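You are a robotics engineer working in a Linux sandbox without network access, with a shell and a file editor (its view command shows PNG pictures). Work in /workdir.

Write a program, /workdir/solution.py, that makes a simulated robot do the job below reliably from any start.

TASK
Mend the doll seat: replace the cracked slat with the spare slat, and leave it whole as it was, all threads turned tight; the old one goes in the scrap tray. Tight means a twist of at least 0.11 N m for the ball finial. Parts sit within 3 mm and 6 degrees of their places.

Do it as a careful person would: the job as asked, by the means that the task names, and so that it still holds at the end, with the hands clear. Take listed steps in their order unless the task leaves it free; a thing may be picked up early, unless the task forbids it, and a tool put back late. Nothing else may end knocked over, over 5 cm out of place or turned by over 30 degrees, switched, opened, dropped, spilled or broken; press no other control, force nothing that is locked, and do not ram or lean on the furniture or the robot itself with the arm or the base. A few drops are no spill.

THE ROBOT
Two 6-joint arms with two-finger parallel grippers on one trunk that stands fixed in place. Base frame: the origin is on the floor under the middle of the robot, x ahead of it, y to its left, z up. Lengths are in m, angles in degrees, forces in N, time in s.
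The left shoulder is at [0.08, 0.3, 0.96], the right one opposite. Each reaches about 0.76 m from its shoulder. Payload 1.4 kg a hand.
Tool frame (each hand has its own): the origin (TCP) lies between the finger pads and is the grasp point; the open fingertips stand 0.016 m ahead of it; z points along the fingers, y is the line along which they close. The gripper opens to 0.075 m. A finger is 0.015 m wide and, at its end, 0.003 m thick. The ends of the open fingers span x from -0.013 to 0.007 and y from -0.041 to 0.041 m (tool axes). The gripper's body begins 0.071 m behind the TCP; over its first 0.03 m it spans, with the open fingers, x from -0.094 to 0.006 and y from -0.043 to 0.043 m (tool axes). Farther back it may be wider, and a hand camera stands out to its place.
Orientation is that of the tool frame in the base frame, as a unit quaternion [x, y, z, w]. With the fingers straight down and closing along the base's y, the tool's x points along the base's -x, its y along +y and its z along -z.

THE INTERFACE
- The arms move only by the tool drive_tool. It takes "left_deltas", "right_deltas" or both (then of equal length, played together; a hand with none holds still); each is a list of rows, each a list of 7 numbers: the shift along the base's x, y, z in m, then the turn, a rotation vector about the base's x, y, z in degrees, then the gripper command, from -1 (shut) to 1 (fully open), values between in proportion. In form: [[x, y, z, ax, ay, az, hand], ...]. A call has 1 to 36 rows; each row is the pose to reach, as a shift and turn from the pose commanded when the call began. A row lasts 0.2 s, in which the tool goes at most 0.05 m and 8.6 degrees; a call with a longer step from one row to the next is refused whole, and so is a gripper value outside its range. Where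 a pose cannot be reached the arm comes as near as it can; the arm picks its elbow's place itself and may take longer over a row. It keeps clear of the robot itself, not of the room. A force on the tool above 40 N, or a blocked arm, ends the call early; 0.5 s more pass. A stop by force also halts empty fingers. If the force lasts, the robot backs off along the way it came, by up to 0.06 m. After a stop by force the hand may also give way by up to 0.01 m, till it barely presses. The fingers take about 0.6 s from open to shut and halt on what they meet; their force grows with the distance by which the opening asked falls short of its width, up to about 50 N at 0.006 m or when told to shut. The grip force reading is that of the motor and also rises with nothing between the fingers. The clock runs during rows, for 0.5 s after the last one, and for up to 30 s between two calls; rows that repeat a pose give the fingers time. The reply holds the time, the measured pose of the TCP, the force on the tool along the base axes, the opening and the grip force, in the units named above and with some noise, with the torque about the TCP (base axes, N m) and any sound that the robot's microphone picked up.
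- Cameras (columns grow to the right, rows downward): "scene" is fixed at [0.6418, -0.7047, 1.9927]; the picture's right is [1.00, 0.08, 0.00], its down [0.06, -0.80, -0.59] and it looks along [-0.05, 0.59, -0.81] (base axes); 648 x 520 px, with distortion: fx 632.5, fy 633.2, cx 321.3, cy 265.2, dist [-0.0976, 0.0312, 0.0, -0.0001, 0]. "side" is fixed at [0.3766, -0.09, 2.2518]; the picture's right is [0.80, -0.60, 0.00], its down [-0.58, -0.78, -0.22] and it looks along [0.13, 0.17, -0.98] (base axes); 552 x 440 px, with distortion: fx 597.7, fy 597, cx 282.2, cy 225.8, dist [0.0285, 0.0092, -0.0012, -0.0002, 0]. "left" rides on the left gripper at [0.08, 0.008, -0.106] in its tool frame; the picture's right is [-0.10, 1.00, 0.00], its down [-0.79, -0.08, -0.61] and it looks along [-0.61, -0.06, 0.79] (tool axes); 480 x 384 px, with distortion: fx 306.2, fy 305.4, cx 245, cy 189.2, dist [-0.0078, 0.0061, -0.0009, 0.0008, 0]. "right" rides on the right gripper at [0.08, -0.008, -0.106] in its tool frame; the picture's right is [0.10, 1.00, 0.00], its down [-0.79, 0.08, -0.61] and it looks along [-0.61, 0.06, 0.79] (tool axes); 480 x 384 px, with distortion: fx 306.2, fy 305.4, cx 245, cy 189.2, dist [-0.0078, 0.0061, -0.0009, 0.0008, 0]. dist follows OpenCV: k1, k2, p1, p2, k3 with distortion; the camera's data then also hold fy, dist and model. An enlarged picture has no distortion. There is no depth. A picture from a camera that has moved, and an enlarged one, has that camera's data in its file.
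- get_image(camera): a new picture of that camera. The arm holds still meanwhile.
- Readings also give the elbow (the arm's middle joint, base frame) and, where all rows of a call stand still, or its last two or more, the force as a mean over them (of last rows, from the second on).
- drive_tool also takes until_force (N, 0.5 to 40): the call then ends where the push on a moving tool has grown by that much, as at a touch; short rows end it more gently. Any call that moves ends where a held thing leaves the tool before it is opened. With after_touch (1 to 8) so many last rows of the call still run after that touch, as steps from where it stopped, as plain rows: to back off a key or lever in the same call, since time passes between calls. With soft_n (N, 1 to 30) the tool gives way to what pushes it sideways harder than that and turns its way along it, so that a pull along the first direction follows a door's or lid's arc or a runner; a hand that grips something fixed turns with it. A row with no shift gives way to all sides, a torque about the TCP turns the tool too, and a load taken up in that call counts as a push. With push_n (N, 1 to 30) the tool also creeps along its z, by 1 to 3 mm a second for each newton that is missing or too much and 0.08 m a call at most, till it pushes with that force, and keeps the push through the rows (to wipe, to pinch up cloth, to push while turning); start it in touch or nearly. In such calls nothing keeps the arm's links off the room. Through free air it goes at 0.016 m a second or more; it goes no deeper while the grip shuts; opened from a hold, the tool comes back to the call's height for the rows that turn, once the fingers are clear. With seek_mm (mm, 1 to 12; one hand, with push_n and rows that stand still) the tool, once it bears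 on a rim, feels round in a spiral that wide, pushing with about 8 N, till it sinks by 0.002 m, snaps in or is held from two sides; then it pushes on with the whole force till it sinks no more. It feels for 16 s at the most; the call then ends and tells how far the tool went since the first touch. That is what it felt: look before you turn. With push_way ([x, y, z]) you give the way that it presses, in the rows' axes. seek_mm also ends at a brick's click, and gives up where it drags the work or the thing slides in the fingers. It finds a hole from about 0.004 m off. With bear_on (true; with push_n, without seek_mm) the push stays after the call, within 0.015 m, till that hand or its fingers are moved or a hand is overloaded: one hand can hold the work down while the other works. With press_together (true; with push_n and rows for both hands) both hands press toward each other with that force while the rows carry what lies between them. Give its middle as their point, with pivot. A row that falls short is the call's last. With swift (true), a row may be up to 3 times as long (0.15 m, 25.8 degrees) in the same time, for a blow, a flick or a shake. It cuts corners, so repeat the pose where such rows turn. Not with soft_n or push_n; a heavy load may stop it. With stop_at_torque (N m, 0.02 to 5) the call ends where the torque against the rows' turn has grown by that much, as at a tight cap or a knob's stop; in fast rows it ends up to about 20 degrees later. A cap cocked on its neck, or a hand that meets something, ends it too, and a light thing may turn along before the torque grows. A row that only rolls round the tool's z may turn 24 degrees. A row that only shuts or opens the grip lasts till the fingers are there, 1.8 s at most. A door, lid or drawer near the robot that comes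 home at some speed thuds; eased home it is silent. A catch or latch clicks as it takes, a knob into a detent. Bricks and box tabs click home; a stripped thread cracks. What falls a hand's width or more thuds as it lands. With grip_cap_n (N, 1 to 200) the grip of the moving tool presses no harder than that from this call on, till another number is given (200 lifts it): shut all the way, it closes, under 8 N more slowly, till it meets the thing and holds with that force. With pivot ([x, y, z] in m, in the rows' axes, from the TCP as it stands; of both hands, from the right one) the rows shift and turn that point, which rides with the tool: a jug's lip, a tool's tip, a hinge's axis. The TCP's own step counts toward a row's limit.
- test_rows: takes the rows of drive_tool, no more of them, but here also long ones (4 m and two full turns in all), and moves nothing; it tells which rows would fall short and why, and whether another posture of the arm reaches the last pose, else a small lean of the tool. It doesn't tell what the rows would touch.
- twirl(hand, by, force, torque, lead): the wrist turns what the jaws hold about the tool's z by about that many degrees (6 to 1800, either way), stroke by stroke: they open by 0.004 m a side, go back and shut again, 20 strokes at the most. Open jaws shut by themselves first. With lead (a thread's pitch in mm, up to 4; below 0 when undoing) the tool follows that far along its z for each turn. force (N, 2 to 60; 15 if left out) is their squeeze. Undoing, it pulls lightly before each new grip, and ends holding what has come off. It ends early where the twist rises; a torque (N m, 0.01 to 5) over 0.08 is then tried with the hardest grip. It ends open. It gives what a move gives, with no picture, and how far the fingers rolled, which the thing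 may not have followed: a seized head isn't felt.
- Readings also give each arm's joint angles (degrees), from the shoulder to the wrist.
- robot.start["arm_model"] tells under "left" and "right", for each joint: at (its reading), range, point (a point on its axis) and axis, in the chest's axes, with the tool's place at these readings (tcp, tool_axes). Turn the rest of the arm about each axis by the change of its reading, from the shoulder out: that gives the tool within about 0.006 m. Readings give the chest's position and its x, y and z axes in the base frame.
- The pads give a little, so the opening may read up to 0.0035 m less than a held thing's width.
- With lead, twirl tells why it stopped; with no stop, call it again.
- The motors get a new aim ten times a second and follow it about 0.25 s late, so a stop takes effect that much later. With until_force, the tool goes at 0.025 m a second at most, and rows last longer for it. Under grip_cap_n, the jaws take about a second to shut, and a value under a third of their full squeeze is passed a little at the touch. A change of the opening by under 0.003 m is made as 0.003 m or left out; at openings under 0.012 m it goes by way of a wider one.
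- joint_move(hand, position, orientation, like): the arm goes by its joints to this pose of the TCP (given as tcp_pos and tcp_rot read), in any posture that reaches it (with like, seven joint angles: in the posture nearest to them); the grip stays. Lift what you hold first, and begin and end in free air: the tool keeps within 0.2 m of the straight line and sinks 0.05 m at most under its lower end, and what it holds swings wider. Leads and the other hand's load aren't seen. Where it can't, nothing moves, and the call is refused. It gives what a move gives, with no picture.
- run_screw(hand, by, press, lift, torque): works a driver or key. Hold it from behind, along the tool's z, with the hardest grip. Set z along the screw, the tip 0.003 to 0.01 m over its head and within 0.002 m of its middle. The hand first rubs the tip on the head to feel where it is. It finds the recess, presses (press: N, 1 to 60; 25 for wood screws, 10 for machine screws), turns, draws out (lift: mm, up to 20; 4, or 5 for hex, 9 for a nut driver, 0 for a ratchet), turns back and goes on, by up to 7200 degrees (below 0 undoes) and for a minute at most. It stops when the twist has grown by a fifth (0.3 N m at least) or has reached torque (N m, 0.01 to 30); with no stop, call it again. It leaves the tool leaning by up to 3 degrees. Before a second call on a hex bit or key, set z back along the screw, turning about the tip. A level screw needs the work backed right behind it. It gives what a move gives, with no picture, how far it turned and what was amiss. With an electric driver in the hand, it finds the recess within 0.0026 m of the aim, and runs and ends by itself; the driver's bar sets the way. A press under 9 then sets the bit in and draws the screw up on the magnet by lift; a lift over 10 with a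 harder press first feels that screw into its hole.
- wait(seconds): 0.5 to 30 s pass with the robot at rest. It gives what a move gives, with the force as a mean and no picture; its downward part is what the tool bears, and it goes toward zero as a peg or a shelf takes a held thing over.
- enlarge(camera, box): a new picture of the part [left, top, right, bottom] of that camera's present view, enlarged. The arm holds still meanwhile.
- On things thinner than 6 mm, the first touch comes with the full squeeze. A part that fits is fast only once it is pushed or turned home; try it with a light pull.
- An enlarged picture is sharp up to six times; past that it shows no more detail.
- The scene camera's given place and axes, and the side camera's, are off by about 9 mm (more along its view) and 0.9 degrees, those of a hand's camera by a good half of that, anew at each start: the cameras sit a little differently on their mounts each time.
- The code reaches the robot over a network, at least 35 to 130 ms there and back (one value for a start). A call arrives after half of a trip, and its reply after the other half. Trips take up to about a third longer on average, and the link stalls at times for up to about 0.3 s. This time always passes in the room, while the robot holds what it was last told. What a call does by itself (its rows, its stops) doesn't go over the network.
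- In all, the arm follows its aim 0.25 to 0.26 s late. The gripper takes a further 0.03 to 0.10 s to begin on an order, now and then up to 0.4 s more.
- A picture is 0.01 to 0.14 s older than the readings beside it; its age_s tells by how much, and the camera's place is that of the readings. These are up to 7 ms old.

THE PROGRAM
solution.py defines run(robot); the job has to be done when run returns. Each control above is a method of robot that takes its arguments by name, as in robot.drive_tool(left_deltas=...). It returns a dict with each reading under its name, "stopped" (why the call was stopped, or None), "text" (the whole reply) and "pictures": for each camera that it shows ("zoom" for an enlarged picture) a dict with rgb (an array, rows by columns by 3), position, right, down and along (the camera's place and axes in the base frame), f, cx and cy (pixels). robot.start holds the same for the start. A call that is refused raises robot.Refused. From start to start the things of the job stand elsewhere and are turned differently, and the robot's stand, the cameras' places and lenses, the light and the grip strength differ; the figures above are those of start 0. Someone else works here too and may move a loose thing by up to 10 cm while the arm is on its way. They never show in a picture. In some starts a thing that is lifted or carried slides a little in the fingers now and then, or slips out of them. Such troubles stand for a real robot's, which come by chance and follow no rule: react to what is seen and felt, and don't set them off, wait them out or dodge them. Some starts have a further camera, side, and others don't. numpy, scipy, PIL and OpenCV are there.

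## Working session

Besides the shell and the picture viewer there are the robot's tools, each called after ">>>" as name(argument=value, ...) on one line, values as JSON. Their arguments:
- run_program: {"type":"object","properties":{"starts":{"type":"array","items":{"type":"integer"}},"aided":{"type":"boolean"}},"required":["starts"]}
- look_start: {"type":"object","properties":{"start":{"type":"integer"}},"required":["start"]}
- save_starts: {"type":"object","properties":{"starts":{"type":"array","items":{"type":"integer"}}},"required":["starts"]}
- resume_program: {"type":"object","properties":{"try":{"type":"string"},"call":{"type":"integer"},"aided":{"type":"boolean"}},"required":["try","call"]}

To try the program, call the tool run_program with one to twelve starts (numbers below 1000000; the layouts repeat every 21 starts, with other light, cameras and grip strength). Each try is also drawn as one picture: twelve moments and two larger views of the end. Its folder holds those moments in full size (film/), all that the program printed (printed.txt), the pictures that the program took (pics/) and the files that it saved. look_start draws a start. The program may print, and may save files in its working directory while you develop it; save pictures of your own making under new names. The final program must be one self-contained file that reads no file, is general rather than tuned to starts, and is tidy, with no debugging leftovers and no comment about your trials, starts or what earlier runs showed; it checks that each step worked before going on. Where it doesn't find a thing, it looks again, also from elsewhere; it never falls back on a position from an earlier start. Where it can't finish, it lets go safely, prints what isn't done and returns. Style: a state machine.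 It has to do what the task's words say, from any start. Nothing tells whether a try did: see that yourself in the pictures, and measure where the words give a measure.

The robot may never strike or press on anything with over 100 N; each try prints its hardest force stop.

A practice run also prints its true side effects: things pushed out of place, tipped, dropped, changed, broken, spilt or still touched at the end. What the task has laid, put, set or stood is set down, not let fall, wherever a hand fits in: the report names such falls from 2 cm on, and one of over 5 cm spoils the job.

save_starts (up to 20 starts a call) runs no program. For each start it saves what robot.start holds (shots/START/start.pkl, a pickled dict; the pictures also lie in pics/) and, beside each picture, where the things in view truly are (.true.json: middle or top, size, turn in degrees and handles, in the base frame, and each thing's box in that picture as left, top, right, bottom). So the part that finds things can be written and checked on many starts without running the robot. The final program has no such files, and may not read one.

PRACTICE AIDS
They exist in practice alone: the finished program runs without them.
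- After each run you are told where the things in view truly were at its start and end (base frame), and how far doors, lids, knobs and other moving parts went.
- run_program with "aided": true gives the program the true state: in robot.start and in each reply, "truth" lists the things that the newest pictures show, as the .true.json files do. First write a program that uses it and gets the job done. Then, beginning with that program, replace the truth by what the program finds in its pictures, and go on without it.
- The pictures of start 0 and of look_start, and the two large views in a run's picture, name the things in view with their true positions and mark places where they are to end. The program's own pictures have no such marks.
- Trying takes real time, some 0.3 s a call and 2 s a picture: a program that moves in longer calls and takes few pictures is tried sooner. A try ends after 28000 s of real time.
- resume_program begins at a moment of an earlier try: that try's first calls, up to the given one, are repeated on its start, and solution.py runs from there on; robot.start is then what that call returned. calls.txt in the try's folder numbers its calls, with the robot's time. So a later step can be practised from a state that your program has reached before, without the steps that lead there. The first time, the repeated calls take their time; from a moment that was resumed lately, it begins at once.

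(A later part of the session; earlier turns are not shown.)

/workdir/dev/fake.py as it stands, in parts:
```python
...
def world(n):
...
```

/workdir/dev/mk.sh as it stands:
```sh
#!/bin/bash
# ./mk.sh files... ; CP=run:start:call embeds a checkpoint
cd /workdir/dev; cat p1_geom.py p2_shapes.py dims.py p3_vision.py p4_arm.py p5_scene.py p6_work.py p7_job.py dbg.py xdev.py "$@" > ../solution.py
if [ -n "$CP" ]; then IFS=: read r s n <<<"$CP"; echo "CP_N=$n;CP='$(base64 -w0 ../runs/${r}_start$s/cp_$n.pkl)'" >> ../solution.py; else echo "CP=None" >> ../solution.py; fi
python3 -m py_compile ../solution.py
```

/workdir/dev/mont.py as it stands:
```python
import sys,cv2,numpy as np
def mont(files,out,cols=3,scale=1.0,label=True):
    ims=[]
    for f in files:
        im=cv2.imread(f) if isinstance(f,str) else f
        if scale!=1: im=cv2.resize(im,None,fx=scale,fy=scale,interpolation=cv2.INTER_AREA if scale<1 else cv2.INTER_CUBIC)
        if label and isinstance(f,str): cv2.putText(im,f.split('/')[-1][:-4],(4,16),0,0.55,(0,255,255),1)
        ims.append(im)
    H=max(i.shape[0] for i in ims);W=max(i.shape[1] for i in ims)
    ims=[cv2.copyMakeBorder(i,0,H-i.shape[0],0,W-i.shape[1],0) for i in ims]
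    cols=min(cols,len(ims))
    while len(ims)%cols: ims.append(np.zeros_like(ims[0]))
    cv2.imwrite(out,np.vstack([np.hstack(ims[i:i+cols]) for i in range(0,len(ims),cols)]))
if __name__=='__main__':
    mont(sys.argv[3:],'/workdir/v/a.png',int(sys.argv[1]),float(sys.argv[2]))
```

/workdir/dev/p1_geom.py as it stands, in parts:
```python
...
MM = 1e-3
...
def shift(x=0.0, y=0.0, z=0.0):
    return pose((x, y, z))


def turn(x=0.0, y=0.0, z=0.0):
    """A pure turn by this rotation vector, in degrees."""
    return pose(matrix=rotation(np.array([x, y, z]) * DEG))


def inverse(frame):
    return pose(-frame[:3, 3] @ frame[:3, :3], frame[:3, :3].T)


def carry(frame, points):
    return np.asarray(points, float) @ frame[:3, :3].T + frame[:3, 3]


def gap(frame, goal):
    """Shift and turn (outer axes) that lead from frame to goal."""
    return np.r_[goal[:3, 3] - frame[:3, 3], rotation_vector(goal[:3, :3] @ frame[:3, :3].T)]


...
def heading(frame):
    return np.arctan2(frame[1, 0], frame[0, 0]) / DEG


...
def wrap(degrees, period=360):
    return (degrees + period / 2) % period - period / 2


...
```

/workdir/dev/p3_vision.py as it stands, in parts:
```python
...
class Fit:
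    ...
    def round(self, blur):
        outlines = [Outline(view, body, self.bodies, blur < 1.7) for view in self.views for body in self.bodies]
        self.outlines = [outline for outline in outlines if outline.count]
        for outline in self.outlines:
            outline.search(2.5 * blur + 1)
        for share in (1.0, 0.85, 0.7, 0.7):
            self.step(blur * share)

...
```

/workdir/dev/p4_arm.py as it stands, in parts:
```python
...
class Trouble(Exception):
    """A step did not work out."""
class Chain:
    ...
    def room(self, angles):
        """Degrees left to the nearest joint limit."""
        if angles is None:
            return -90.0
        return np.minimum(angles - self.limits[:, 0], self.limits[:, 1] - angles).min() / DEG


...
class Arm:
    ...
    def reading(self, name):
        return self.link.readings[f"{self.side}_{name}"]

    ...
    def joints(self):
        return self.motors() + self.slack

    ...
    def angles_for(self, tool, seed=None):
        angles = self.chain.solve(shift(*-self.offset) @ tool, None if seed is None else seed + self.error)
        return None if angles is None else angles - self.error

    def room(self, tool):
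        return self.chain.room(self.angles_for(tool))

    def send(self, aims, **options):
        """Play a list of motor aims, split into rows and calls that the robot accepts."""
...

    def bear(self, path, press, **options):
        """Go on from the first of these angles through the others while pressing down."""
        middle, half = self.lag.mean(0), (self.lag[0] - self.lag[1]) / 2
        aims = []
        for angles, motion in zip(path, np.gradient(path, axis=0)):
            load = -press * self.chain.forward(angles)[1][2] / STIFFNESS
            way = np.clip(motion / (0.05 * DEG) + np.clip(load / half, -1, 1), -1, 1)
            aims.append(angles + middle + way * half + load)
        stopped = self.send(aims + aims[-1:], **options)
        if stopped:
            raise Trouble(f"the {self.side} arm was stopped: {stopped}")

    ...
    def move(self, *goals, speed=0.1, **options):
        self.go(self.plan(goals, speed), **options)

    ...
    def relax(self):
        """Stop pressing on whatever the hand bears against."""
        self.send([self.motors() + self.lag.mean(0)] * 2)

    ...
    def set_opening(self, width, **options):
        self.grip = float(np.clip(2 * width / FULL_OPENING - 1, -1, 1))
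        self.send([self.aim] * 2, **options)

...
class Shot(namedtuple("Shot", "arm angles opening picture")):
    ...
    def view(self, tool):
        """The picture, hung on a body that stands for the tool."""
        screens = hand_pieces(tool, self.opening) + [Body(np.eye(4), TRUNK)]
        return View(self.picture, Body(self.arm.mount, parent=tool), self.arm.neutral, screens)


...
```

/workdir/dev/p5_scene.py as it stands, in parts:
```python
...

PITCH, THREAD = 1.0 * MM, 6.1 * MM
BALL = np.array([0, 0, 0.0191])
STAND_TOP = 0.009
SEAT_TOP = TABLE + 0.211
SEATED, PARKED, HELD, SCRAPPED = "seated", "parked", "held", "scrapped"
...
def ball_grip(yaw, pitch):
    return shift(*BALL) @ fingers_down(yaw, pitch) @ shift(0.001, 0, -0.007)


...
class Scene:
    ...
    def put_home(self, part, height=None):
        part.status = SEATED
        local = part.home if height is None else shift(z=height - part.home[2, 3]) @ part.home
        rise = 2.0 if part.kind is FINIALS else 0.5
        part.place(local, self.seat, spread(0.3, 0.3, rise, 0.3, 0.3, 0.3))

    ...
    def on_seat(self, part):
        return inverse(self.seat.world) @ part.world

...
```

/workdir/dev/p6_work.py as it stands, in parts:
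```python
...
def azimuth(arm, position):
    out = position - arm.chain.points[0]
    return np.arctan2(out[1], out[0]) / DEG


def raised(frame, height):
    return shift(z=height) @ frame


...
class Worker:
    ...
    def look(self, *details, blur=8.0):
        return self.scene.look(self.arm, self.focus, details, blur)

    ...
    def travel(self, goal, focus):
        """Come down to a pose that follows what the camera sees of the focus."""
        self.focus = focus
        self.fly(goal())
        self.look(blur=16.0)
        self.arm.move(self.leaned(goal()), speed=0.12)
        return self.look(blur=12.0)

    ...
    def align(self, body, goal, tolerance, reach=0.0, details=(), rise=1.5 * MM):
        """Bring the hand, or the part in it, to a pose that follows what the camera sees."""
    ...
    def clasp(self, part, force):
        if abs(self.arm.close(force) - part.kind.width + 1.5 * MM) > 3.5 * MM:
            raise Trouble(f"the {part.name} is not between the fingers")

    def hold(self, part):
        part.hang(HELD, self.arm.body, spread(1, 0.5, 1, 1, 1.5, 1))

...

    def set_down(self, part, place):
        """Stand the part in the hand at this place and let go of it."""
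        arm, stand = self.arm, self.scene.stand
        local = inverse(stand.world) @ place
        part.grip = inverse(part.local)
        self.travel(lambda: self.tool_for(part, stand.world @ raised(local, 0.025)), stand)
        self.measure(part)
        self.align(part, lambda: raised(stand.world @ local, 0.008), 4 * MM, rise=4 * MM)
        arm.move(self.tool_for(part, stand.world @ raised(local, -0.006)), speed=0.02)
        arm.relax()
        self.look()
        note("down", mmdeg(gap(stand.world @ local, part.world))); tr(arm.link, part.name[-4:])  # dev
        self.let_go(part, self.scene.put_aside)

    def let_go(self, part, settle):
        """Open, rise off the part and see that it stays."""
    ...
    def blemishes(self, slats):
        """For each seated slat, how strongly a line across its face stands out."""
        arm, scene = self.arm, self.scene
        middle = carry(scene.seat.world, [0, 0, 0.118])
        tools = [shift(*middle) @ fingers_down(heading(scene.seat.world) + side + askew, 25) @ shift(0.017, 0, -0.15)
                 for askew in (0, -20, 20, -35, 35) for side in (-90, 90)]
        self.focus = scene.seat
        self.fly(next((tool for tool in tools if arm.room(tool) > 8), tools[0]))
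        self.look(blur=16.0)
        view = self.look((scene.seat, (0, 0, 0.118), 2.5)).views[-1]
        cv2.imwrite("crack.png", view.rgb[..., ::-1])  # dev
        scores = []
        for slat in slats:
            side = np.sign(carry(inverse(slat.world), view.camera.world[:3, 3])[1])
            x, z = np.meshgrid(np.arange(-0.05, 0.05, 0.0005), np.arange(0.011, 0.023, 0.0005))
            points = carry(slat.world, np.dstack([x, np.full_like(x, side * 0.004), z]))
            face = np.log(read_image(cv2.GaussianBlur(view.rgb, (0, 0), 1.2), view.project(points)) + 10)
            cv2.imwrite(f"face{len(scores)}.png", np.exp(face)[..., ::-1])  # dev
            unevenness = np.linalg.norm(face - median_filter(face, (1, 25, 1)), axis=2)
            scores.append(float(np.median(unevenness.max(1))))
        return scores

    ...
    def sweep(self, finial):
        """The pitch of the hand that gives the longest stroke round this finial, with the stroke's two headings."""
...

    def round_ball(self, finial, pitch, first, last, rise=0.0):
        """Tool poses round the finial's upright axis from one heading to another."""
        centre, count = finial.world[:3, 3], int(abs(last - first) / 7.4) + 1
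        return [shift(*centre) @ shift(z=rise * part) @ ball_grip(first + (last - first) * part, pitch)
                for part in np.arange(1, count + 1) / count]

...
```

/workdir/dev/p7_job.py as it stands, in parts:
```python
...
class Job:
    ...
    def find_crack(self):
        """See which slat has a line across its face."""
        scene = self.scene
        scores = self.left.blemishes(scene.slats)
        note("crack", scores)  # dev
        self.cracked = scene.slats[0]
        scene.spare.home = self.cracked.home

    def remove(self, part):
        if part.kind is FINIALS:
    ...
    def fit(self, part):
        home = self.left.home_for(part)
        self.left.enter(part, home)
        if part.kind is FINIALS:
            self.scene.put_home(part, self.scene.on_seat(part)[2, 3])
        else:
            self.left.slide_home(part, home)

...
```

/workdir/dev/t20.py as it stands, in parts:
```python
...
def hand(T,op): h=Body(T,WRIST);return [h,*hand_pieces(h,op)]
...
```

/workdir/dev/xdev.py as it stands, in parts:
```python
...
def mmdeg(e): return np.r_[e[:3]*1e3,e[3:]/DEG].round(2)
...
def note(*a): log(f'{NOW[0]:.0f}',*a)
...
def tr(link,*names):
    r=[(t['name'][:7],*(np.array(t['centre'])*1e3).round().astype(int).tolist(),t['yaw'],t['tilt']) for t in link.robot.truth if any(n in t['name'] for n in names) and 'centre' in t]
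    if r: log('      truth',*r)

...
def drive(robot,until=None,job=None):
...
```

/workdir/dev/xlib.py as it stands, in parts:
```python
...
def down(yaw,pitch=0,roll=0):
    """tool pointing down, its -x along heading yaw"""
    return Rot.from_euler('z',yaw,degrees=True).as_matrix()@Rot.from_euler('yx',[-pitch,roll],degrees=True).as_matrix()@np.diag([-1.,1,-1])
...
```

>>> run_program(starts=[3,11,17], aided=true)

```text
start 3: the program ran to its end; ended at 309 s after 353 calls; force stops 0; side effects: none; picture: runs/021_start3/film.png
truly, at the start (base frame, m): doll seat frame middle [0.446, 0.089, 0.815], turned -19.0 degrees; spare slat middle [0.291, 0.289, 0.746], turned -40.0 degrees; back slat middle [0.465, 0.145, 0.835], turned -19.0 degrees; back slat middle [0.465, 0.145, 0.869], turned -19.0 degrees; top rail middle [0.465, 0.145, 0.903], turned -19.0 degrees; ball finial middle [0.396, 0.168, 0.916], turned -19.0 degrees; ball finial middle [0.533, 0.122, 0.916], turned -19.0 degrees; cracked slat middle [0.465, 0.145, 0.801], turned -19.0 degrees; scrap top [0.737, -0.176, 0.724], turned -66.0 degrees; slat stand middle [0.311, 0.312, 0.73], turned -40.0 degrees; scrap tray middle [0.737, -0.176, 0.737], turned -66.0 degrees
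truly, at the end (base frame, m): doll seat frame middle [0.414, 0.088, 0.815], turned -45.0 degrees; spare slat middle [0.291, 0.289, 0.746], turned -40.0 degrees; back slat middle [0.455, 0.13, 0.835], turned -45.0 degrees; back slat middle [0.455, 0.13, 0.869], turned -45.0 degrees; top rail middle [0.455, 0.13, 0.903], turned -45.0 degrees; ball finial middle [0.404, 0.18, 0.916], turned -54.0 degrees; ball finial middle [0.507, 0.079, 0.916], turned -45.0 degrees; cracked slat middle [0.455, 0.13, 0.801], turned -45.0 degrees; scrap top [0.737, -0.176, 0.724], turned -66.0 degrees; slat stand middle [0.311, 0.312, 0.73], turned -40.0 degrees
[ WARN:0@87.749] global loadsave.cpp:1063 imwrite_ Unsupported depth image for selected encoder is fallbacked to CV_8U.

start 11: the program ran to its end; ended at 276 s after 354 calls; force stops 0; side effects: none; picture: runs/021_start11/film.png
truly, at the start (base frame, m): doll seat frame middle [0.436, 0.141, 0.815], turned -60.0 degrees; spare slat middle [0.209, 0.38, 0.746], turned -54.0 degrees; back slat middle [0.487, 0.171, 0.835], turned -60.0 degrees; back slat middle [0.487, 0.171, 0.869], turned -60.0 degrees; top rail middle [0.487, 0.171, 0.903], turned -60.0 degrees; ball finial middle [0.451, 0.233, 0.916], turned -60.0 degrees; ball finial middle [0.524, 0.109, 0.916], turned -60.0 degrees; cracked slat middle [0.487, 0.171, 0.801], turned -60.0 degrees; scrap top [0.664, -0.035, 0.724], turned -7.0 degrees; slat stand middle [0.233, 0.398, 0.73], turned -54.0 degrees; scrap tray middle [0.664, -0.035, 0.737], turned -7.0 degrees
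truly, at the end (base frame, m): doll seat frame middle [0.419, 0.152, 0.815], turned -74.0 degrees; spare slat middle [0.209, 0.38, 0.746], turned -54.0 degrees; back slat middle [0.476, 0.169, 0.835], turned -74.0 degrees; back slat middle [0.476, 0.169, 0.869], turned -74.0 degrees; top rail middle [0.476, 0.169, 0.903], turned -74.0 degrees; ball finial middle [0.456, 0.238, 0.916], turned -79.0 degrees; ball finial middle [0.496, 0.1, 0.916], turned -74.0 degrees; cracked slat middle [0.476, 0.169, 0.801], turned -74.0 degrees; scrap top [0.664, -0.035, 0.724], turned -7.0 degrees; slat stand middle [0.233, 0.398, 0.73], turned -54.0 degrees; scrap tray middle [0.664, -0.035, 0.737], turned -7.0 degrees; doll seat leaflet middle [0.857, 0.144, 0.853], turned -50.0 degrees
[ WARN:0@82.677] global loadsave.cpp:1063 imwrite_ Unsupported depth image for selected encoder is fallbacked to CV_8U.

start 17: the program ran to its end; ended at 306 s after 381 calls; force stops 0; side effects: none; picture: runs/021_start17/film.png
truly, at the start (base frame, m): doll seat frame middle [0.468, 0.306, 0.815], turned -86.0 degrees; spare slat middle [0.21, 0.453, 0.746], turned -46.0 degrees; back slat middle [0.527, 0.311, 0.835], turned -86.0 degrees; back slat middle [0.527, 0.311, 0.869], turned -86.0 degrees; top rail middle [0.527, 0.311, 0.903], turned -86.0 degrees; ball finial middle [0.521, 0.382, 0.916], turned -86.0 degrees; ball finial middle [0.532, 0.239, 0.916], turned -86.0 degrees; cracked slat middle [0.527, 0.311, 0.801], turned -86.0 degrees; scrap top [0.654, 0.015, 0.724], turned -67.0 degrees; slat stand middle [0.231, 0.474, 0.73], turned -46.0 degrees; scrap tray middle [0.654, 0.015, 0.737], turned -67.0 degrees
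truly, at the end (base frame, m): doll seat frame middle [0.439, 0.34, 0.815], turned -113.0 degrees; spare slat middle [0.21, 0.453, 0.746], turned -46.0 degrees; back slat middle [0.493, 0.317, 0.835], turned -113.0 degrees; back slat middle [0.493, 0.318, 0.869], turned -113.0 degrees; top rail middle [0.493, 0.318, 0.903], turned -113.0 degrees; ball finial middle [0.521, 0.384, 0.916], turned -120.0 degrees; ball finial middle [0.466, 0.251, 0.916], turned -113.0 degrees; cracked slat middle [0.493, 0.317, 0.801], turned -113.0 degrees; scrap top [0.654, 0.015, 0.724], turned -67.0 degrees; slat stand middle [0.231, 0.474, 0.73], turned -46.0 degrees; doll seat leaflet middle [0.909, 0.218, 0.853], turned -45.0 degrees; scrap tray middle [0.654, 0.015, 0.737], turned -67.0 degrees
[ WARN:0@78.805] global loadsave.cpp:1063 imwrite_ Unsupported depth image for selected encoder is fallbacked to CV_8U.
```

```bash
cd /workdir/runs; for d in 021_*; do echo "# $d"; grep -E "^(U|D|open|EXC|FINIAL|.*REPLY)" $d/log.txt | sed 's/0\././g' | awk '{if($1=="D"){printf "%s %s %s %s ..",$1,$2,$3,$4; s=(NF>20)?8:7; for(i=s;i<=NF;i++) printf " %s",$i; print ""} else if($1=="U"){print $1,$3,$4,$5,$6,$7,$10} else print}'; done
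```

```text
# 021_start11
FINIAL first finial 0 -96.20760493552567 73.79239506447433
U 1.80/-.22/3/-60 1.52/-.16/6/-60 1.40/-.14/9/-60 1.25/-.15/12/-60 1.22/-.10/15/-60 1.41/-.10/24/-60
D p8 Fz6 -1.42/.12/31/-60 .. -1.19/.12/22/-60 -1.40/.10/19/-60 -1.32/.14/16/-60 -1.57/.15/13/-60 -1.27/.16/10/-60 -1.56/.12/7/-60 -1.67/.22/4/-60 -2.06/.22/2/-60 -2.09/.27/-1/-60 -2.30/.33/-4/-60
open (-4.0, -6.0)
U 2.30/-.28/-3/-60 2.15/-.21/0/-60 1.65/-.20/4/-60 1.46/-.14/7/-60 1.41/-.16/10/-60 1.45/-.12/19/-60
D p0 Fz0 -1.29/.12/27/-61 .. -1.26/.10/18/-61 -1.17/.14/15/-61 -.98/.13/12/-61 -1.33/.16/9/-61 -1.24/.15/6/-61 -1.50/.17/3/-61 -1.72/.21/1/-61 -1.81/.28/-2/-61 -2.23/.29/-5/-61
open (-5.0, -61.0)
U 2.43/-.30/-4/-61 1.86/-.23/0/-61 1.62/-.20/3/-61 1.55/-.15/6/-61 1.43/-.14/9/-61 1.66/-.10/18/-61
D p20 Fz19 -1.45/.17/25/-61 .. -1.11/.17/16/-61 -1.53/.13/14/-61 -1.18/.10/10/-61 -1.60/.15/8/-61 -1.82/.18/5/-61 -1.84/.23/2/-61 -2.06/.25/-1/-61 -2.33/.35/-3/-61 -2.33/.31/-6/-61 -2.69/.37/-8/-61
open (-9.0, -61.0)
U 2.54/-.28/-8/-61 2.42/-.24/-5/-61 1.98/-.24/-1/-61 1.69/-.17/2/-61 1.72/-.17/5/-61 1.21/-.14/15/-61
D p0 Fz1 -1.35/.14/25/-65 .. -1.44/.12/17/-65 -1.25/.11/13/-65 -1.22/.15/11/-66 -1.17/.16/8/-66 -1.33/.14/6/-66 -1.53/.21/3/-66 -1.94/.20/0/-66 -1.82/.23/-2/-67 -1.86/.17/-4/-68
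open (-3.0, -69.0)
U 2.04/-.28/-2/-69 2.04/-.25/1/-69 1.71/-.18/4/-69 1.78/-.15/7/-69 1.40/-.16/10/-69 1.50/-.13/19/-69
D p28 Fz26 -1.06/.12/26/-69 .. -1.21/.12/15/-69 -1.57/.15/12/-69 -1.60/.14/9/-69 -1.76/.19/6/-69 -1.88/.22/4/-69 -2.13/.28/1/-69 -2.35/.28/-2/-69 -2.59/.33/-4/-69 -2.78/.33/-7/-69 -2.95/.38/-9/-69 -3.20/.42/-12/-69 -3.53/.43/-14/-69 -3.31/.43/-16/-70 -3.24/.48/-17/-72 -3.42/.45/-17/-74
open (-18.0, -74.0)
U 3.21/-.42/-17/-74 3.34/-.38/-15/-74 3.10/-.35/-11/-74 2.54/-.27/-8/-74 2.20/-.25/-4/-74 1.61/-.15/5/-74
D p8 Fz4 -1.22/.13/13/-74 .. -1.78/.22/5/-74 -1.63/.17/2/-74 -1.90/.27/-1/-74 -2.12/.25/-3/-74 -2.53/.33/-5/-74
open (-5.0, -74.0)
# 021_start17
FINIAL first finial 10 -74.12496985430404 95.87503014569596
U 1.53/-.21/3/-86 1.55/-.19/6/-86 1.30/-.12/9/-86 1.15/-.11/12/-86 1.19/-.16/15/-86 1.24/-.13/24/-86
D p8 Fz11 -1.00/.14/30/-86 .. -1.03/.11/21/-86 -.93/.10/18/-86 -1.02/.10/15/-86 -1.03/.16/12/-86 -1.15/.15/9/-86 -1.52/.17/7/-86 -1.51/.24/3/-86 -1.57/.22/1/-86 -1.94/.29/-2/-86 -1.75/.25/-3/-88 -1.89/.28/-5/-89 -2.04/.30/-6/-91
open (-6.0, -91.0)
U 1.76/-.33/-4/-91 1.84/-.28/-1/-91 1.62/-.21/2/-91 1.50/-.17/5/-91 1.36/-.14/8/-91 1.01/-.14/17/-91
D p0 Fz-0 -.79/.12/23/-91 .. -1.10/.17/15/-91 -1.03/.10/12/-91 -1.11/.15/9/-91 -1.09/.20/6/-91 -1.27/.21/3/-91 -1.25/.18/1/-92 -1.36/.23/1/-95 -1.44/.21/0/-97
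open (.0, -97.0)
U 1.64/-.19/2/-97 1.51/-.14/5/-97 1.21/-.15/9/-97 1.18/-.14/12/-97 1.32/-.11/15/-97 1.11/-.13/24/-97
D p20 Fz17 -1.11/.09/30/-97 .. -1.14/.12/21/-97 -1.18/.10/18/-97 -1.15/.15/15/-97 -1.18/.11/12/-97 -1.15/.15/9/-97 -1.41/.19/6/-97 -1.38/.23/3/-97 -1.62/.25/1/-97 -1.97/.32/-2/-97 -2.09/.32/-5/-97 -2.49/.36/-7/-97
open (-7.0, -97.0)
U 1.95/-.25/-6/-97 1.93/-.24/-3/-97 1.70/-.23/0/-97 1.48/-.20/3/-97 1.20/-.13/6/-97 1.16/-.13/15/-97
D p0 Fz0 -.69/.15/22/-98 .. -1.19/.13/14/-98 -.93/.12/11/-98 -1.17/.15/8/-98 -1.22/.18/5/-98 -1.28/.19/3/-99 -1.37/.26/1/-100 -.86/.09/0/-103
open (.0, -103.0)
U 1.75/-.18/3/-104 1.29/-.19/7/-104 1.16/-.15/10/-104 1.34/-.17/12/-104 .98/-.09/16/-104 .91/-.14/25/-104
D p28 Fz24 -1.10/.15/31/-104 .. -1.01/.16/19/-104 -1.07/.14/16/-104 -1.09/.16/13/-104 -1.17/.16/11/-104 -1.28/.20/8/-104 -1.54/.16/5/-104 -1.50/.24/2/-104 -1.78/.30/0/-104 -2.20/.35/-3/-104 -2.32/.32/-6/-104 -2.67/.44/-8/-104 -2.85/.42/-11/-104 -3.15/.48/-13/-104 -3.33/.52/-16/-104 -3.17/.54/-17/-106 -3.41/.54/-18/-107 -3.56/.52/-20/-108 -2.98/.48/-20/-111
open (-2.0, -111.0)
U 3.01/-.47/-20/-111 3.19/-.41/-18/-111 2.97/-.38/-15/-111 2.78/-.40/-12/-111 2.47/-.34/-9/-111 1.83/-.22/1/-111
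D p8 Fz7 -1.19/.13/8/-111 .. -1.70/.23/0/-111 -1.96/.30/-3/-111 -2.06/.33/-5/-112 -2.36/.35/-7/-113
open (-7.0, -113.0)
# 021_start3
FINIAL first finial 0 -105.89681473179088 64.10318526820912
U 2.00/-.23/2/-19 1.69/-.19/6/-19 1.53/-.14/9/-19 1.38/-.11/12/-19 1.40/-.14/15/-19 1.18/-.09/24/-19
D p8 Fz6 -1.44/.14/30/-19 .. -1.40/.09/21/-19 -1.49/.12/18/-19 -1.38/.14/15/-19 -1.62/.14/12/-19 -1.72/.14/9/-19 -1.56/.18/6/-19 -1.77/.18/3/-19 -1.96/.24/1/-19 -2.16/.27/-2/-19 -2.37/.32/-5/-19
open (-5.0, -19.0)
U 2.31/-.25/-4/-19 2.09/-.24/-1/-19 1.79/-.16/3/-19 1.79/-.16/6/-19 1.57/-.15/9/-19 1.39/-.14/18/-19
D p0 Fz0 -.95/.13/25/-20 .. -.88/.13/17/-21 -1.16/.11/14/-21 -.88/.15/11/-21 -1.20/.14/9/-21 -1.04/.18/6/-21 -1.34/.18/4/-22 -1.36/.24/1/-22 -1.53/.25/-2/-22 -1.70/.27/-4/-23 -1.46/.24/-6/-24 -1.88/.27/-7/-26
open (-7.0, -26.0)
U 2.47/-.31/-6/-26 2.18/-.30/-2/-26 2.01/-.27/1/-26 1.80/-.22/4/-26 1.58/-.18/7/-26 1.64/-.14/16/-26
D p20 Fz19 -1.47/.12/23/-26 .. -1.40/.13/14/-26 -1.39/.15/11/-26 -1.40/.11/8/-26 -1.86/.14/6/-26 -1.97/.20/4/-27 -1.91/.23/1/-27 -2.39/.26/-2/-27 -2.44/.28/-4/-27 -2.31/.29/-5/-29 -2.97/.36/-8/-29
open (-8.0, -29.0)
U 2.43/-.28/-6/-29 2.32/-.28/-4/-29 1.96/-.25/0/-29 1.68/-.18/3/-29 1.77/-.18/6/-29 1.16/-.13/15/-29
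D p0 Fz1 -1.37/.10/24/-31 .. -1.01/.15/17/-33 -1.40/.11/14/-33 -1.06/.15/11/-33 -1.28/.17/8/-33 -1.30/.18/5/-33 -1.58/.22/2/-33 -1.61/.25/-1/-33 -1.53/.26/-2/-34 -1.76/.25/-4/-35
open (-4.0, -35.0)
U 2.09/-.33/-3/-35 2.12/-.26/0/-35 1.81/-.26/3/-35 1.55/-.21/6/-35 1.52/-.16/9/-35 1.39/-.14/18/-35
D p28 Fz26 -1.38/.14/25/-35 .. -1.54/.11/13/-35 -1.69/.11/11/-35 -1.81/.13/8/-35 -1.99/.17/5/-35 -2.06/.19/2/-35 -2.16/.27/-1/-35 -2.66/.28/-3/-35 -2.89/.34/-6/-35 -3.05/.39/-8/-35 -3.28/.38/-11/-35 -3.32/.43/-13/-35 -3.70/.47/-16/-35 -4.03/.52/-18/-35 -3.28/.45/-19/-37 -3.70/.48/-20/-39 -4.08/.49/-20/-41
open (-21.0, -41.0)
U 3.26/-.42/-20/-41 3.76/-.47/-18/-41 3.17/-.44/-14/-41 2.97/-.33/-11/-41 2.99/-.33/-8/-41 2.09/-.21/1/-41
D p8 Fz6 -1.21/.13/9/-41 .. -1.86/.23/1/-41 -1.94/.24/-1/-42 -2.06/.27/-4/-42 -2.45/.31/-6/-42 -2.17/.28/-7/-45 -2.55/.38/-9/-45
open (-9.0, -45.0)
```

```bash
cd /workdir/dev; python3 - <<'EOF'
s=open('p4_arm.py').read()
s=s.replace('''    def bear(self, path, press, **options):
        """Go on from the first of these angles through the others while pressing down."""''','''    def bear(self, path, press, ease):
        """Go on from the first of these angles through the others while pressing down; ease takes the press off again."""''')
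s=s.replace("stopped = self.send(aims + aims[-1:], **options)","stopped = self.send(aims + aims[-1:] + [path[-1] + middle] * ease)")
open('p4_arm.py','w').write(s)
s=open('p6_work.py').read()
a=s.index("    def round_ball(")
s=s[:a]+'''    def round_ball(self, finial, pitch, yaw):
        return shift(*finial.world[:3, 3]) @ ball_grip(yaw, pitch)

    def surround(self, finial, pitch, yaw):
        """Bring the open fingers about the ball, at this heading."""
        arm, scene = self.arm, self.scene
        if np.linalg.norm(arm.tool[:3, 3] - carry(finial.world, BALL)) > 0.02:
            arm.set_opening(0.04)
            self.travel(lambda: raised(self.round_ball(finial, pitch, yaw), 0.03), scene.seat)
        else:
            arm.set_opening(0.037)
            now = yaw + wrap(heading(arm.tool) + 180 - self.sweep(finial)[1], 720) % 360
            now = min((heading(arm.tool) + 180 + 360 * k for k in (-2, -1, 0)), key=lambda angle: abs(angle - azimuth(arm, finial.world[:3, 3])))
            arm.move(*[self.round_ball(finial, pitch, part) for part in np.linspace(now, yaw, int(abs(now - yaw) / 7.4) + 2)[1:]])
            self.look()
        self.align(arm.body, lambda: self.round_ball(finial, pitch, yaw), 1.5 * MM, rise=2.5 * MM)
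        note("height", round(finial.local[2, 3] * 1e3, 2), round(finial.undone * 1e3, 2)); tr(arm.link, "finial", "frame")  # dev

    def twist(self, finial, grasp, begin, end, press, ease=False):
        """Turn the gripped finial from one angle to another, counted from the grasp pose; gives the twist felt."""
        arm, axis, path = self.arm, shift(*finial.world[:3, 3]), []
        for angle in np.linspace(begin, end, int(abs(end - begin) / 7.4) + 2):
            tool = axis @ shift(z=PITCH * angle / 360) @ turn(z=angle) @ inverse(axis) @ grasp
            path.append(arm.angles_for(tool, path[-1] if path else arm.joints()))
            if arm.chain.room(path[-1]) < -1.0:
                raise Trouble(f"the {finial.name} is out of reach")
        arm.bear(np.array(path), press, ease)
        return arm.reading("moment")[2]

    def turned(self, finial, angle):
        """Book a turn of the finial along its thread."""
        finial.undone += PITCH * angle / 360
        self.scene.put_home(finial, max(finial.home[2, 3], finial.local[2, 3] + PITCH * angle / 360))

    def unscrew(self, finial):
        """Turn the finial off its stud; ends with it in the hand."""
        arm, scene = self.arm, self.scene
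        while finial.undone < 1.7 * THREAD:
            pitch, first, last = self.sweep(finial)
            self.surround(finial, pitch, first)
            self.clasp(finial, HARD if finial.tight else finial.kind.squeeze)
            grasp, begin = arm.tool, 20 * finial.tight
            if finial.tight:
                self.twist(finial, grasp, 0, 0.5, PRESS)
                self.twist(finial, grasp, 0.5, begin, PRESS)
                finial.tight = False
            self.twist(finial, grasp, begin, last - first, 2, ease=True)
            self.turned(finial, last - first)
            if finial.undone > THREAD and self.comes_off(finial):
                return
        raise Trouble(f"the {finial.name} does not come off")

    def comes_off(self, finial):
        """Lift the gripped finial a little and see whether the seat stays behind."""
        arm, scene = self.arm, self.scene
        self.look()
        height = finial.local[2, 3]
        self.hold(finial)
        arm.move(raised(arm.tool, 0.006), speed=0.02)
        self.look(blur=12.0)
        note("lift", mmdeg(gap(finial.home, scene.on_seat(finial)))); tr(arm.link, "finial", "frame")  # dev
        if scene.on_seat(finial)[2, 3] > height + 2 * MM:
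            return True
        arm.move(raised(arm.tool, -0.005), speed=0.02)
        scene.put_home(finial, height)
        return False

    def screw(self, finial):
        """Turn the finial down its stud till it is tight, and leave it."""
        arm = self.arm
        while finial.undone > 1.0 * MM:
            pitch, first, last = self.sweep(finial)
            self.surround(finial, pitch, last)
            self.clasp(finial, finial.kind.squeeze)
            angle = max(first - last, -360 * (finial.undone - 0.9 * MM) / PITCH)
            self.twist(finial, arm.tool, 0, angle, 4, ease=True)
            self.turned(finial, angle)
        pitch, first, last = self.sweep(finial)
        self.surround(finial, pitch, last)
        grasp, angles = arm.tool, np.linspace(0, first - last, int((last - first) / 12) + 2)
        idle = [self.twist(finial, grasp, begin, end, 0) for begin, end in zip(angles, angles[1:])]
        note("idle", np.array(idle))  # dev
        while not finial.tight:
            if finial.undone < -3 * MM:
                raise Trouble(f"the {finial.name} does not get tight")
            self.surround(finial, pitch, last)
            self.clasp(finial, HARD)
            grasp, angle, felt = arm.tool, 0.0, [0.0]
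            while angle > first - last and not finial.tight:
                end = max(first - last, angle - np.clip((TIGHT - felt[-1]) / THREAD_RATE * 0.7, 2.5, 12))
                felt.append(self.twist(finial, grasp, angle, end, PRESS) - np.interp(-end, -angles[1:], idle))
                angle, finial.tight = end, min(felt[-2:]) > 0.85 * TIGHT and felt[-1] > TIGHT
            note("felt", round(angle), np.array(felt[1:]))  # dev
            arm.relax()
            self.turned(finial, angle)
        self.let_go(finial, self.scene.put_home)
        tr(arm.link, "finial", "frame")  # dev
'''
s=s.replace('''            now = yaw + wrap(heading(arm.tool) + 180 - self.sweep(finial)[1], 720) % 360
            now = min((heading(arm.tool) + 180 + 360 * k for k in (-2, -1, 0)), key=lambda angle: abs(angle - azimuth(arm, finial.world[:3, 3])))
            arm.move(*[self.round_ball(finial, pitch, part) for part in np.linspace(now, yaw, int(abs(now - yaw) / 7.4) + 2)[1:]])
''','''            out = azimuth(arm, finial.world[:3, 3])
            now = out + wrap(heading(arm.tool) + 180 - out)
            headings = np.linspace(now, yaw, int(abs(now - yaw) / 7.4) + 2)[1:]
            arm.move(*[self.round_ball(finial, pitch, angle) for angle in headings])
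''')
s=s.replace('''    def set_down(self, part, place):
        """Stand the part in the hand at this place and let go of it."""
''','''    def set_down(self, part, place):
        """Stand the part in the hand at this place and let go of it."""
''')
s=s.replace('cv2.imwrite(f"face{len(scores)}.png", np.exp(face)[..., ::-1])  # dev\n            ','').replace('cv2.imwrite("crack.png", view.rgb[..., ::-1])','cv2.imwrite("crack.png", view.rgb[..., ::-1].astype(np.uint8))')
open('p6_work.py','w').write(s)
s=open('p5_scene.py').read()
s=s.replace("PITCH, THREAD = 1.0 * MM, 6.1 * MM\n","""PITCH, THREAD = 1.0 * MM, 6.1 * MM
TIGHT, THREAD_RATE = 0.21, 0.013   # the twist aimed for, in N m, and its rise for each degree
HARD, PRESS = 50, 20               # grip, and the push that keeps the seat from turning along, in N
""")
open('p5_scene.py','w').write(s)
s=open('p7_job.py').read()
s=s.replace('''            self.scene.put_home(part, self.scene.on_seat(part)[2, 3])
''','''            self.scene.put_home(part, self.scene.on_seat(part)[2, 3])
            part.undone = THREAD
''')
s=s.replace('''        scores = self.left.blemishes(scene.slats)
        note("crack", scores)  # dev
        self.cracked = scene.slats[0]
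''','''        scores = self.left.blemishes(scene.slats)
        note("crack", np.array(scores))  # dev
        if max(scores) < 3 * sorted(scores)[-2]:
            raise Trouble("no slat is plainly cracked")
        self.cracked = scene.slats[int(np.argmax(scores))]
''')
open('p7_job.py','w').write(s)
EOF
cat > e26.py <<'EOF'
def run(robot): drive(robot)
EOF
./mk.sh e26.py
```

```text
(no output)
```

>>> run_program(starts=[2,3,8,11], aided=true)

```text
start 2: the program ran to its end; ended at 346 s after 164 calls; force stops 0; side effects: dc finial1 is still touched; picture: runs/022_start2/film.png
truly, at the start (base frame, m): doll seat frame middle [0.501, 0.189, 0.815], turned -7.0 degrees; spare slat middle [0.256, 0.422, 0.746], turned -53.0 degrees; back slat middle [0.508, 0.248, 0.835], turned -7.0 degrees; back slat middle [0.508, 0.248, 0.869], turned -7.0 degrees; top rail middle [0.508, 0.248, 0.903], turned -7.0 degrees; ball finial middle [0.437, 0.257, 0.916], turned -7.0 degrees; ball finial middle [0.579, 0.239, 0.916], turned -7.0 degrees; cracked slat middle [0.508, 0.248, 0.801], turned -7.0 degrees; scrap top [0.688, -0.031, 0.724], turned -38.0 degrees; slat stand middle [0.28, 0.44, 0.73], turned -53.0 degrees; scrap tray middle [0.688, -0.031, 0.737], turned -38.0 degrees
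truly, at the end (base frame, m): doll seat frame middle [0.502, 0.193, 0.815], turned -7.0 degrees; spare slat middle [0.256, 0.422, 0.746], turned -53.0 degrees; back slat middle [0.509, 0.252, 0.835], turned -7.0 degrees; back slat middle [0.508, 0.252, 0.869], turned -7.0 degrees; top rail middle [0.508, 0.252, 0.903], turned -7.0 degrees; ball finial middle [0.405, 0.418, 0.744], turned 41.0 degrees; ball finial middle [0.58, 0.243, 0.916], turned 123.0 degrees; cracked slat middle [0.509, 0.252, 0.801], turned -7.0 degrees; scrap top [0.688, -0.031, 0.724], turned -38.0 degrees; scrap tray middle [0.688, -0.031, 0.737], turned -38.0 degrees; doll seat leaflet middle [0.902, 0.144, 0.853], turned -37.0 degrees; slat stand middle [0.28, 0.44, 0.73], turned -53.0 degrees
EXC Trouble('the second finial is out of reach')

start 3: the program ran to its end; ended at 938 s after 621 calls; force stops 0; side effects: none; picture: runs/022_start3/film.png
truly, at the start (base frame, m): doll seat frame middle [0.446, 0.089, 0.815], turned -19.0 degrees; spare slat middle [0.291, 0.289, 0.746], turned -40.0 degrees; back slat middle [0.465, 0.145, 0.835], turned -19.0 degrees; back slat middle [0.465, 0.145, 0.869], turned -19.0 degrees; top rail middle [0.465, 0.145, 0.903], turned -19.0 degrees; ball finial middle [0.396, 0.168, 0.916], turned -19.0 degrees; ball finial middle [0.533, 0.122, 0.916], turned -19.0 degrees; cracked slat middle [0.465, 0.145, 0.801], turned -19.0 degrees; scrap top [0.737, -0.176, 0.724], turned -66.0 degrees; slat stand middle [0.311, 0.312, 0.73], turned -40.0 degrees; scrap tray middle [0.737, -0.176, 0.737], turned -66.0 degrees
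truly, at the end (base frame, m): doll seat frame middle [0.471, 0.123, 0.815], turned -30.0 degrees; spare slat middle [0.291, 0.289, 0.746], turned -40.0 degrees; back slat middle [0.5, 0.174, 0.835], turned -30.0 degrees; back slat middle [0.5, 0.174, 0.869], turned -30.0 degrees; top rail middle [0.501, 0.174, 0.903], turned -30.0 degrees; ball finial middle [0.442, 0.321, 0.744], turned -57.0 degrees; ball finial middle [0.626, 0.048, 0.732], turned 15.0 degrees; cracked slat middle [0.501, 0.173, 0.801], turned -30.0 degrees; scrap top [0.737, -0.176, 0.724], turned -66.0 degrees; slat stand middle [0.311, 0.312, 0.73], turned -40.0 degrees; scrap tray middle [0.737, -0.176, 0.737], turned -66.0 degrees; doll seat leaflet middle [0.965, -0.007, 0.853], turned -52.0 degrees
EXC Trouble('the second finial is not between the fingers')

start 8: the program ran to its end; ended at 754 s after 405 calls; force stops 0; side effects: dc chair is still touched; picture: runs/022_start8/film.png
truly, at the start (base frame, m): doll seat frame middle [0.371, 0.044, 0.815], turned -8.0 degrees; spare slat middle [0.217, 0.318, 0.746], turned -47.0 degrees; back slat middle [0.379, 0.103, 0.835], turned -8.0 degrees; back slat middle [0.379, 0.103, 0.869], turned -8.0 degrees; top rail middle [0.379, 0.103, 0.903], turned -8.0 degrees; ball finial middle [0.308, 0.113, 0.916], turned -8.0 degrees; ball finial middle [0.451, 0.092, 0.916], turned -8.0 degrees; cracked slat middle [0.379, 0.103, 0.801], turned -8.0 degrees; scrap top [0.601, -0.12, 0.724], turned -50.0 degrees; slat stand middle [0.239, 0.339, 0.73], turned -47.0 degrees; scrap tray middle [0.601, -0.12, 0.737], turned -50.0 degrees
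truly, at the end (base frame, m): doll seat frame middle [0.37, 0.046, 0.815], turned -6.0 degrees; spare slat middle [0.217, 0.318, 0.746], turned -47.0 degrees; back slat middle [0.386, 0.417, 0.737], turned -49.0 degrees; back slat middle [0.419, 0.443, 0.737], turned -49.0 degrees; top rail middle [0.45, 0.47, 0.736], turned -49.0 degrees; ball finial middle [0.363, 0.331, 0.744], turned 74.0 degrees; ball finial middle [0.315, 0.289, 0.744], turned 76.0 degrees; cracked slat middle [0.376, 0.104, 0.801], turned -6.0 degrees; scrap top [0.601, -0.12, 0.724], turned -50.0 degrees; slat stand middle [0.239, 0.338, 0.73], turned -47.0 degrees; scrap tray middle [0.601, -0.12, 0.737], turned -50.0 degrees
EXC Trouble('the lowest slat is not between the fingers')

start 11: the program ran to its end; ended at 949 s after 620 calls; force stops 0; side effects: dc chair is still touched; picture: runs/022_start11/film.png
truly, at the start (base frame, m): doll seat frame middle [0.436, 0.141, 0.815], turned -60.0 degrees; spare slat middle [0.209, 0.38, 0.746], turned -54.0 degrees; back slat middle [0.487, 0.171, 0.835], turned -60.0 degrees; back slat middle [0.487, 0.171, 0.869], turned -60.0 degrees; top rail middle [0.487, 0.171, 0.903], turned -60.0 degrees; ball finial middle [0.451, 0.233, 0.916], turned -60.0 degrees; ball finial middle [0.524, 0.109, 0.916], turned -60.0 degrees; cracked slat middle [0.487, 0.171, 0.801], turned -60.0 degrees; scrap top [0.664, -0.035, 0.724], turned -7.0 degrees; slat stand middle [0.233, 0.398, 0.73], turned -54.0 degrees; scrap tray middle [0.664, -0.035, 0.737], turned -7.0 degrees
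truly, at the end (base frame, m): doll seat frame middle [0.435, 0.141, 0.815], turned -60.0 degrees; spare slat middle [0.209, 0.38, 0.746], turned -54.0 degrees; back slat middle [0.38, 0.458, 0.737], turned -54.0 degrees; back slat middle [0.413, 0.478, 0.737], turned -53.0 degrees; top rail middle [0.462, 0.486, 0.736], turned -55.0 degrees; ball finial middle [0.356, 0.373, 0.744], turned 4.0 degrees; ball finial middle [0.251, 0.517, 0.744], turned 37.0 degrees; cracked slat middle [0.485, 0.171, 0.801], turned -60.0 degrees; scrap top [0.664, -0.035, 0.724], turned -7.0 degrees; scrap tray middle [0.664, -0.035, 0.737], turned -7.0 degrees; slat stand middle [0.233, 0.398, 0.73], turned -54.0 degrees; doll seat leaflet middle [0.857, 0.144, 0.853], turned -50.0 degrees
EXC Trouble('the lowest slat is not between the fingers')
```

```bash
cd /workdir/runs; for d in 022_*; do echo "# $d"; grep -E "^## cp|REPLY" $d/log.txt | cut -c1-120 | tr '\n' ';' | sed 's/## cp //g'; echo; tail -7 $d/log.txt | cut -c1-200; done
```

```text
# 022_start11
0 survey  t=0.0;22 find_crack  t=36.0;26 remove first finial t=53.8;145 park first finial t=310.3;163 remove second finial t=327.6;313 park second finial t=617.6;329 remove top rail t=634.6;364 park top rail t=675.0;407 remove top slat t=711.9;462 park top slat t=772.3;486 remove middle slat t=795.2;524 park middle slat t=837.5;547 remove lowest slat t=864.3;
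  File "solution.py", line 1234, in take
    self.clasp(part, part.kind.squeeze)
    ~~~~~~~~~~^^^^^^^^^^^^^^^^^^^^^^^^^
  File "solution.py", line 1240, in clasp
    raise Trouble(f"the {part.name} is not between the fingers")
<run_path>.Trouble: the lowest slat is not between the fingers

# 022_start2
0 survey  t=0.0;22 find_crack  t=36.5;26 remove first finial t=51.7;114 park first finial t=283.3;130 remove second finial t=298.3;
  File "solution.py", line 1477, in unscrew
    self.twist(finial, grasp, begin, last - first, 2, ease=True)
    ~~~~~~~~~~^^^^^^^^^^^^^^^^^^^^^^^^^^^^^^^^^^^^^^^^^^^^^^^^^^
  File "solution.py", line 1456, in twist
    raise Trouble(f"the {finial.name} is out of reach")
<run_path>.Trouble: the second finial is out of reach

# 022_start3
0 survey  t=0.0;22 find_crack  t=37.8;26 remove first finial t=56.9;125 park first finial t=293.9;141 remove second finial t=312.6;
  File "solution.py", line 1471, in unscrew
    self.clasp(finial, HARD if finial.tight else finial.kind.squeeze)
    ~~~~~~~~~~^^^^^^^^^^^^^^^^^^^^^^^^^^^^^^^^^^^^^^^^^^^^^^^^^^^^^^^
  File "solution.py", line 1240, in clasp
    raise Trouble(f"the {part.name} is not between the fingers")
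<run_path>.Trouble: the second finial is not between the fingers

# 022_start8
0 survey  t=0.0;22 find_crack  t=37.9;26 remove first finial t=56.7;114 park first finial t=285.2;130 remove second finial t=302.6;272 park second finial t=585.9;288 remove top rail t=602.4;306 park top rail t=627.7;323 remove top slat t=646.5;336 park top slat t=666.4;353 remove middle slat t=684.9;373 park middle slat t=712.0;390 remove lowest slat t=732.1;
  File "solution.py", line 1234, in take
    self.clasp(part, part.kind.squeeze)
    ~~~~~~~~~~^^^^^^^^^^^^^^^^^^^^^^^^^
  File "solution.py", line 1240, in clasp
    raise Trouble(f"the {part.name} is not between the fingers")
<run_path>.Trouble: the lowest slat is not between the fingers
```

```bash
cd /workdir/runs; echo "# 8"; sed -n '/cp 390/,/EXC/p' 022_start8/log.txt | cut -c1-190; echo "# 3"; sed -n '/cp 141/,/EXC/p' 022_start3/log.txt | grep -E "height|lift|truth" | cut -c1-170 | paste - - | sed -E "s/\('(doll se|ball fi)', //g; s/ +/ /g" | cut -c1-150 | head -50
```

```text
# 8
## cp 390 remove lowest slat t=732.1
      look#393 [-1.1 -1.1  0.7 -2.   0.3 -1.2] seat [381. 107.] -4 seat:116/118 tray:128/131 lowest:36/36
      look#395 [-1.2 -1.   0.7 -1.9  0.2 -1.1] seat [380. 107.] -4 seat:133/178 tray:63/71 lowest:2/7
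742 align [-1.31  2.55 -3.02  0.02 -0.57  0.52]
      look#397 [-1.1 -1.   0.9 -1.9  0.2 -1.2] seat [380. 108.] -4 seat:153/165 tray:50/60
745 align [ 0.82 -0.87 -0.46 -0.09 -0.14 -0.73]
      look#404 [-1.4 -1.   0.9 -1.9  0.4 -1.1] seat [379. 107.] -4 seat:141/164 tray:47/57
752 align [-0.12 -0.34 -0.53  0.03  0.12 -0.03]
EXC Traceback (most recent call last):
# 3
324 height 180.93 0.0	 truth 445, 93, 815, -16.0, 0) 442, 321, 744, -57.0, 0) 530, 129, 916, -16.0, 0)
341 height 181.18 0.33	 truth 446, 93, 815, -17.0, 0) 442, 321, 744, -57.0, 0) 532, 129, 916, 103.0, 0)
354 height 181.53 0.69	 truth 448, 95, 815, -18.0, 0) 442, 321, 744, -57.0, 0) 534, 128, 917, -128.0, 0)
375 height 181.96 1.06	 truth 450, 97, 815, -20.0, 0) 442, 321, 744, -57.0, 0) 539, 128, 917, 2.0, 0)
395 height 182.42 1.42	 truth 453, 99, 815, -22.0, 0) 442, 321, 744, -57.0, 0) 542, 127, 917, 132.0, 0)
409 height 182.77 1.75	 truth 454, 100, 815, -23.0, 0) 442, 321, 744, -57.0, 0) 544, 126, 918, -110.0, 0)
431 height 183.03 2.08	 truth 455, 101, 815, -24.0, 0) 442, 321, 744, -57.0, 0) 545, 126, 918, 10.0, 0)
458 height 183.35 2.39	 truth 457, 101, 815, -25.0, 0) 442, 321, 744, -57.0, 0) 547, 125, 918, 120.0, 0)
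495 height 183.49 2.69	 truth 460, 103, 815, -26.0, 0) 442, 321, 744, -57.0, 0) 550, 124, 919, -130.0, 0)
559 height 183.79 3.0	 truth 462, 104, 815, -27.0, 0) 442, 321, 744, -57.0, 0) 553, 123, 919, -21.0, 0)
594 height 184.15 3.33	 truth 464, 106, 815, -29.0, 0) 442, 321, 744, -57.0, 0) 556, 123, 919, 98.0, 0)
608 height 184.64 3.67	 truth 464, 109, 815, -30.0, 0) 442, 321, 744, -57.0, 0) 556, 124, 920, -142.0, 0)
636 height 184.84 3.94	 truth 466, 111, 815, -31.0, 0) 442, 321, 744, -57.0, 0) 558, 125, 920, -43.0, 0)
653 height 185.03 4.22	 truth 464, 111, 815, -31.0, 0) 442, 321, 744, -57.0, 0) 556, 125, 920, 55.0, 0)
677 height 185.46 4.53	 truth 466, 115, 815, -31.0, 0) 442, 321, 744, -57.0, 0) 558, 128, 920, 164.0, 0)
730 height 186.0 4.83	 truth 468, 116, 815, -31.0, 0) 442, 321, 744, -57.0, 0) 560, 130, 921, -85.0, 0)
770 height 186.19 5.14	 truth 470, 118, 815, -31.0, 0) 442, 321, 744, -57.0, 0) 562, 132, 921, 26.0, 0)
844 height 186.35 5.44	 truth 471, 120, 815, -31.0, 0) 442, 321, 744, -57.0, 0) 563, 134, 921, 135.0, 0)
886 height 186.6 5.75	 truth 474, 122, 815, -31.0, 0) 442, 321, 744, -57.0, 0) 566, 136, 922, -115.0, 0)
935 height 186.56 6.06	 truth 471, 123, 815, -30.0, 0) 442, 321, 744, -57.0, 0) 626, 48, 732, 15.0, 75)
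```

```bash
cd /workdir/dev; ls ../runs/022_start8/f0*.jpg | tail -6; python3 mont.py 3 1 $(ls ../runs/022_start8/f0*.jpg | tail -6)
```

```text
../runs/022_start8/f0387.jpg
../runs/022_start8/f0390.jpg
../runs/022_start8/f0393.jpg
../runs/022_start8/f0395.jpg
../runs/022_start8/f0397.jpg
../runs/022_start8/f0404.jpg
```

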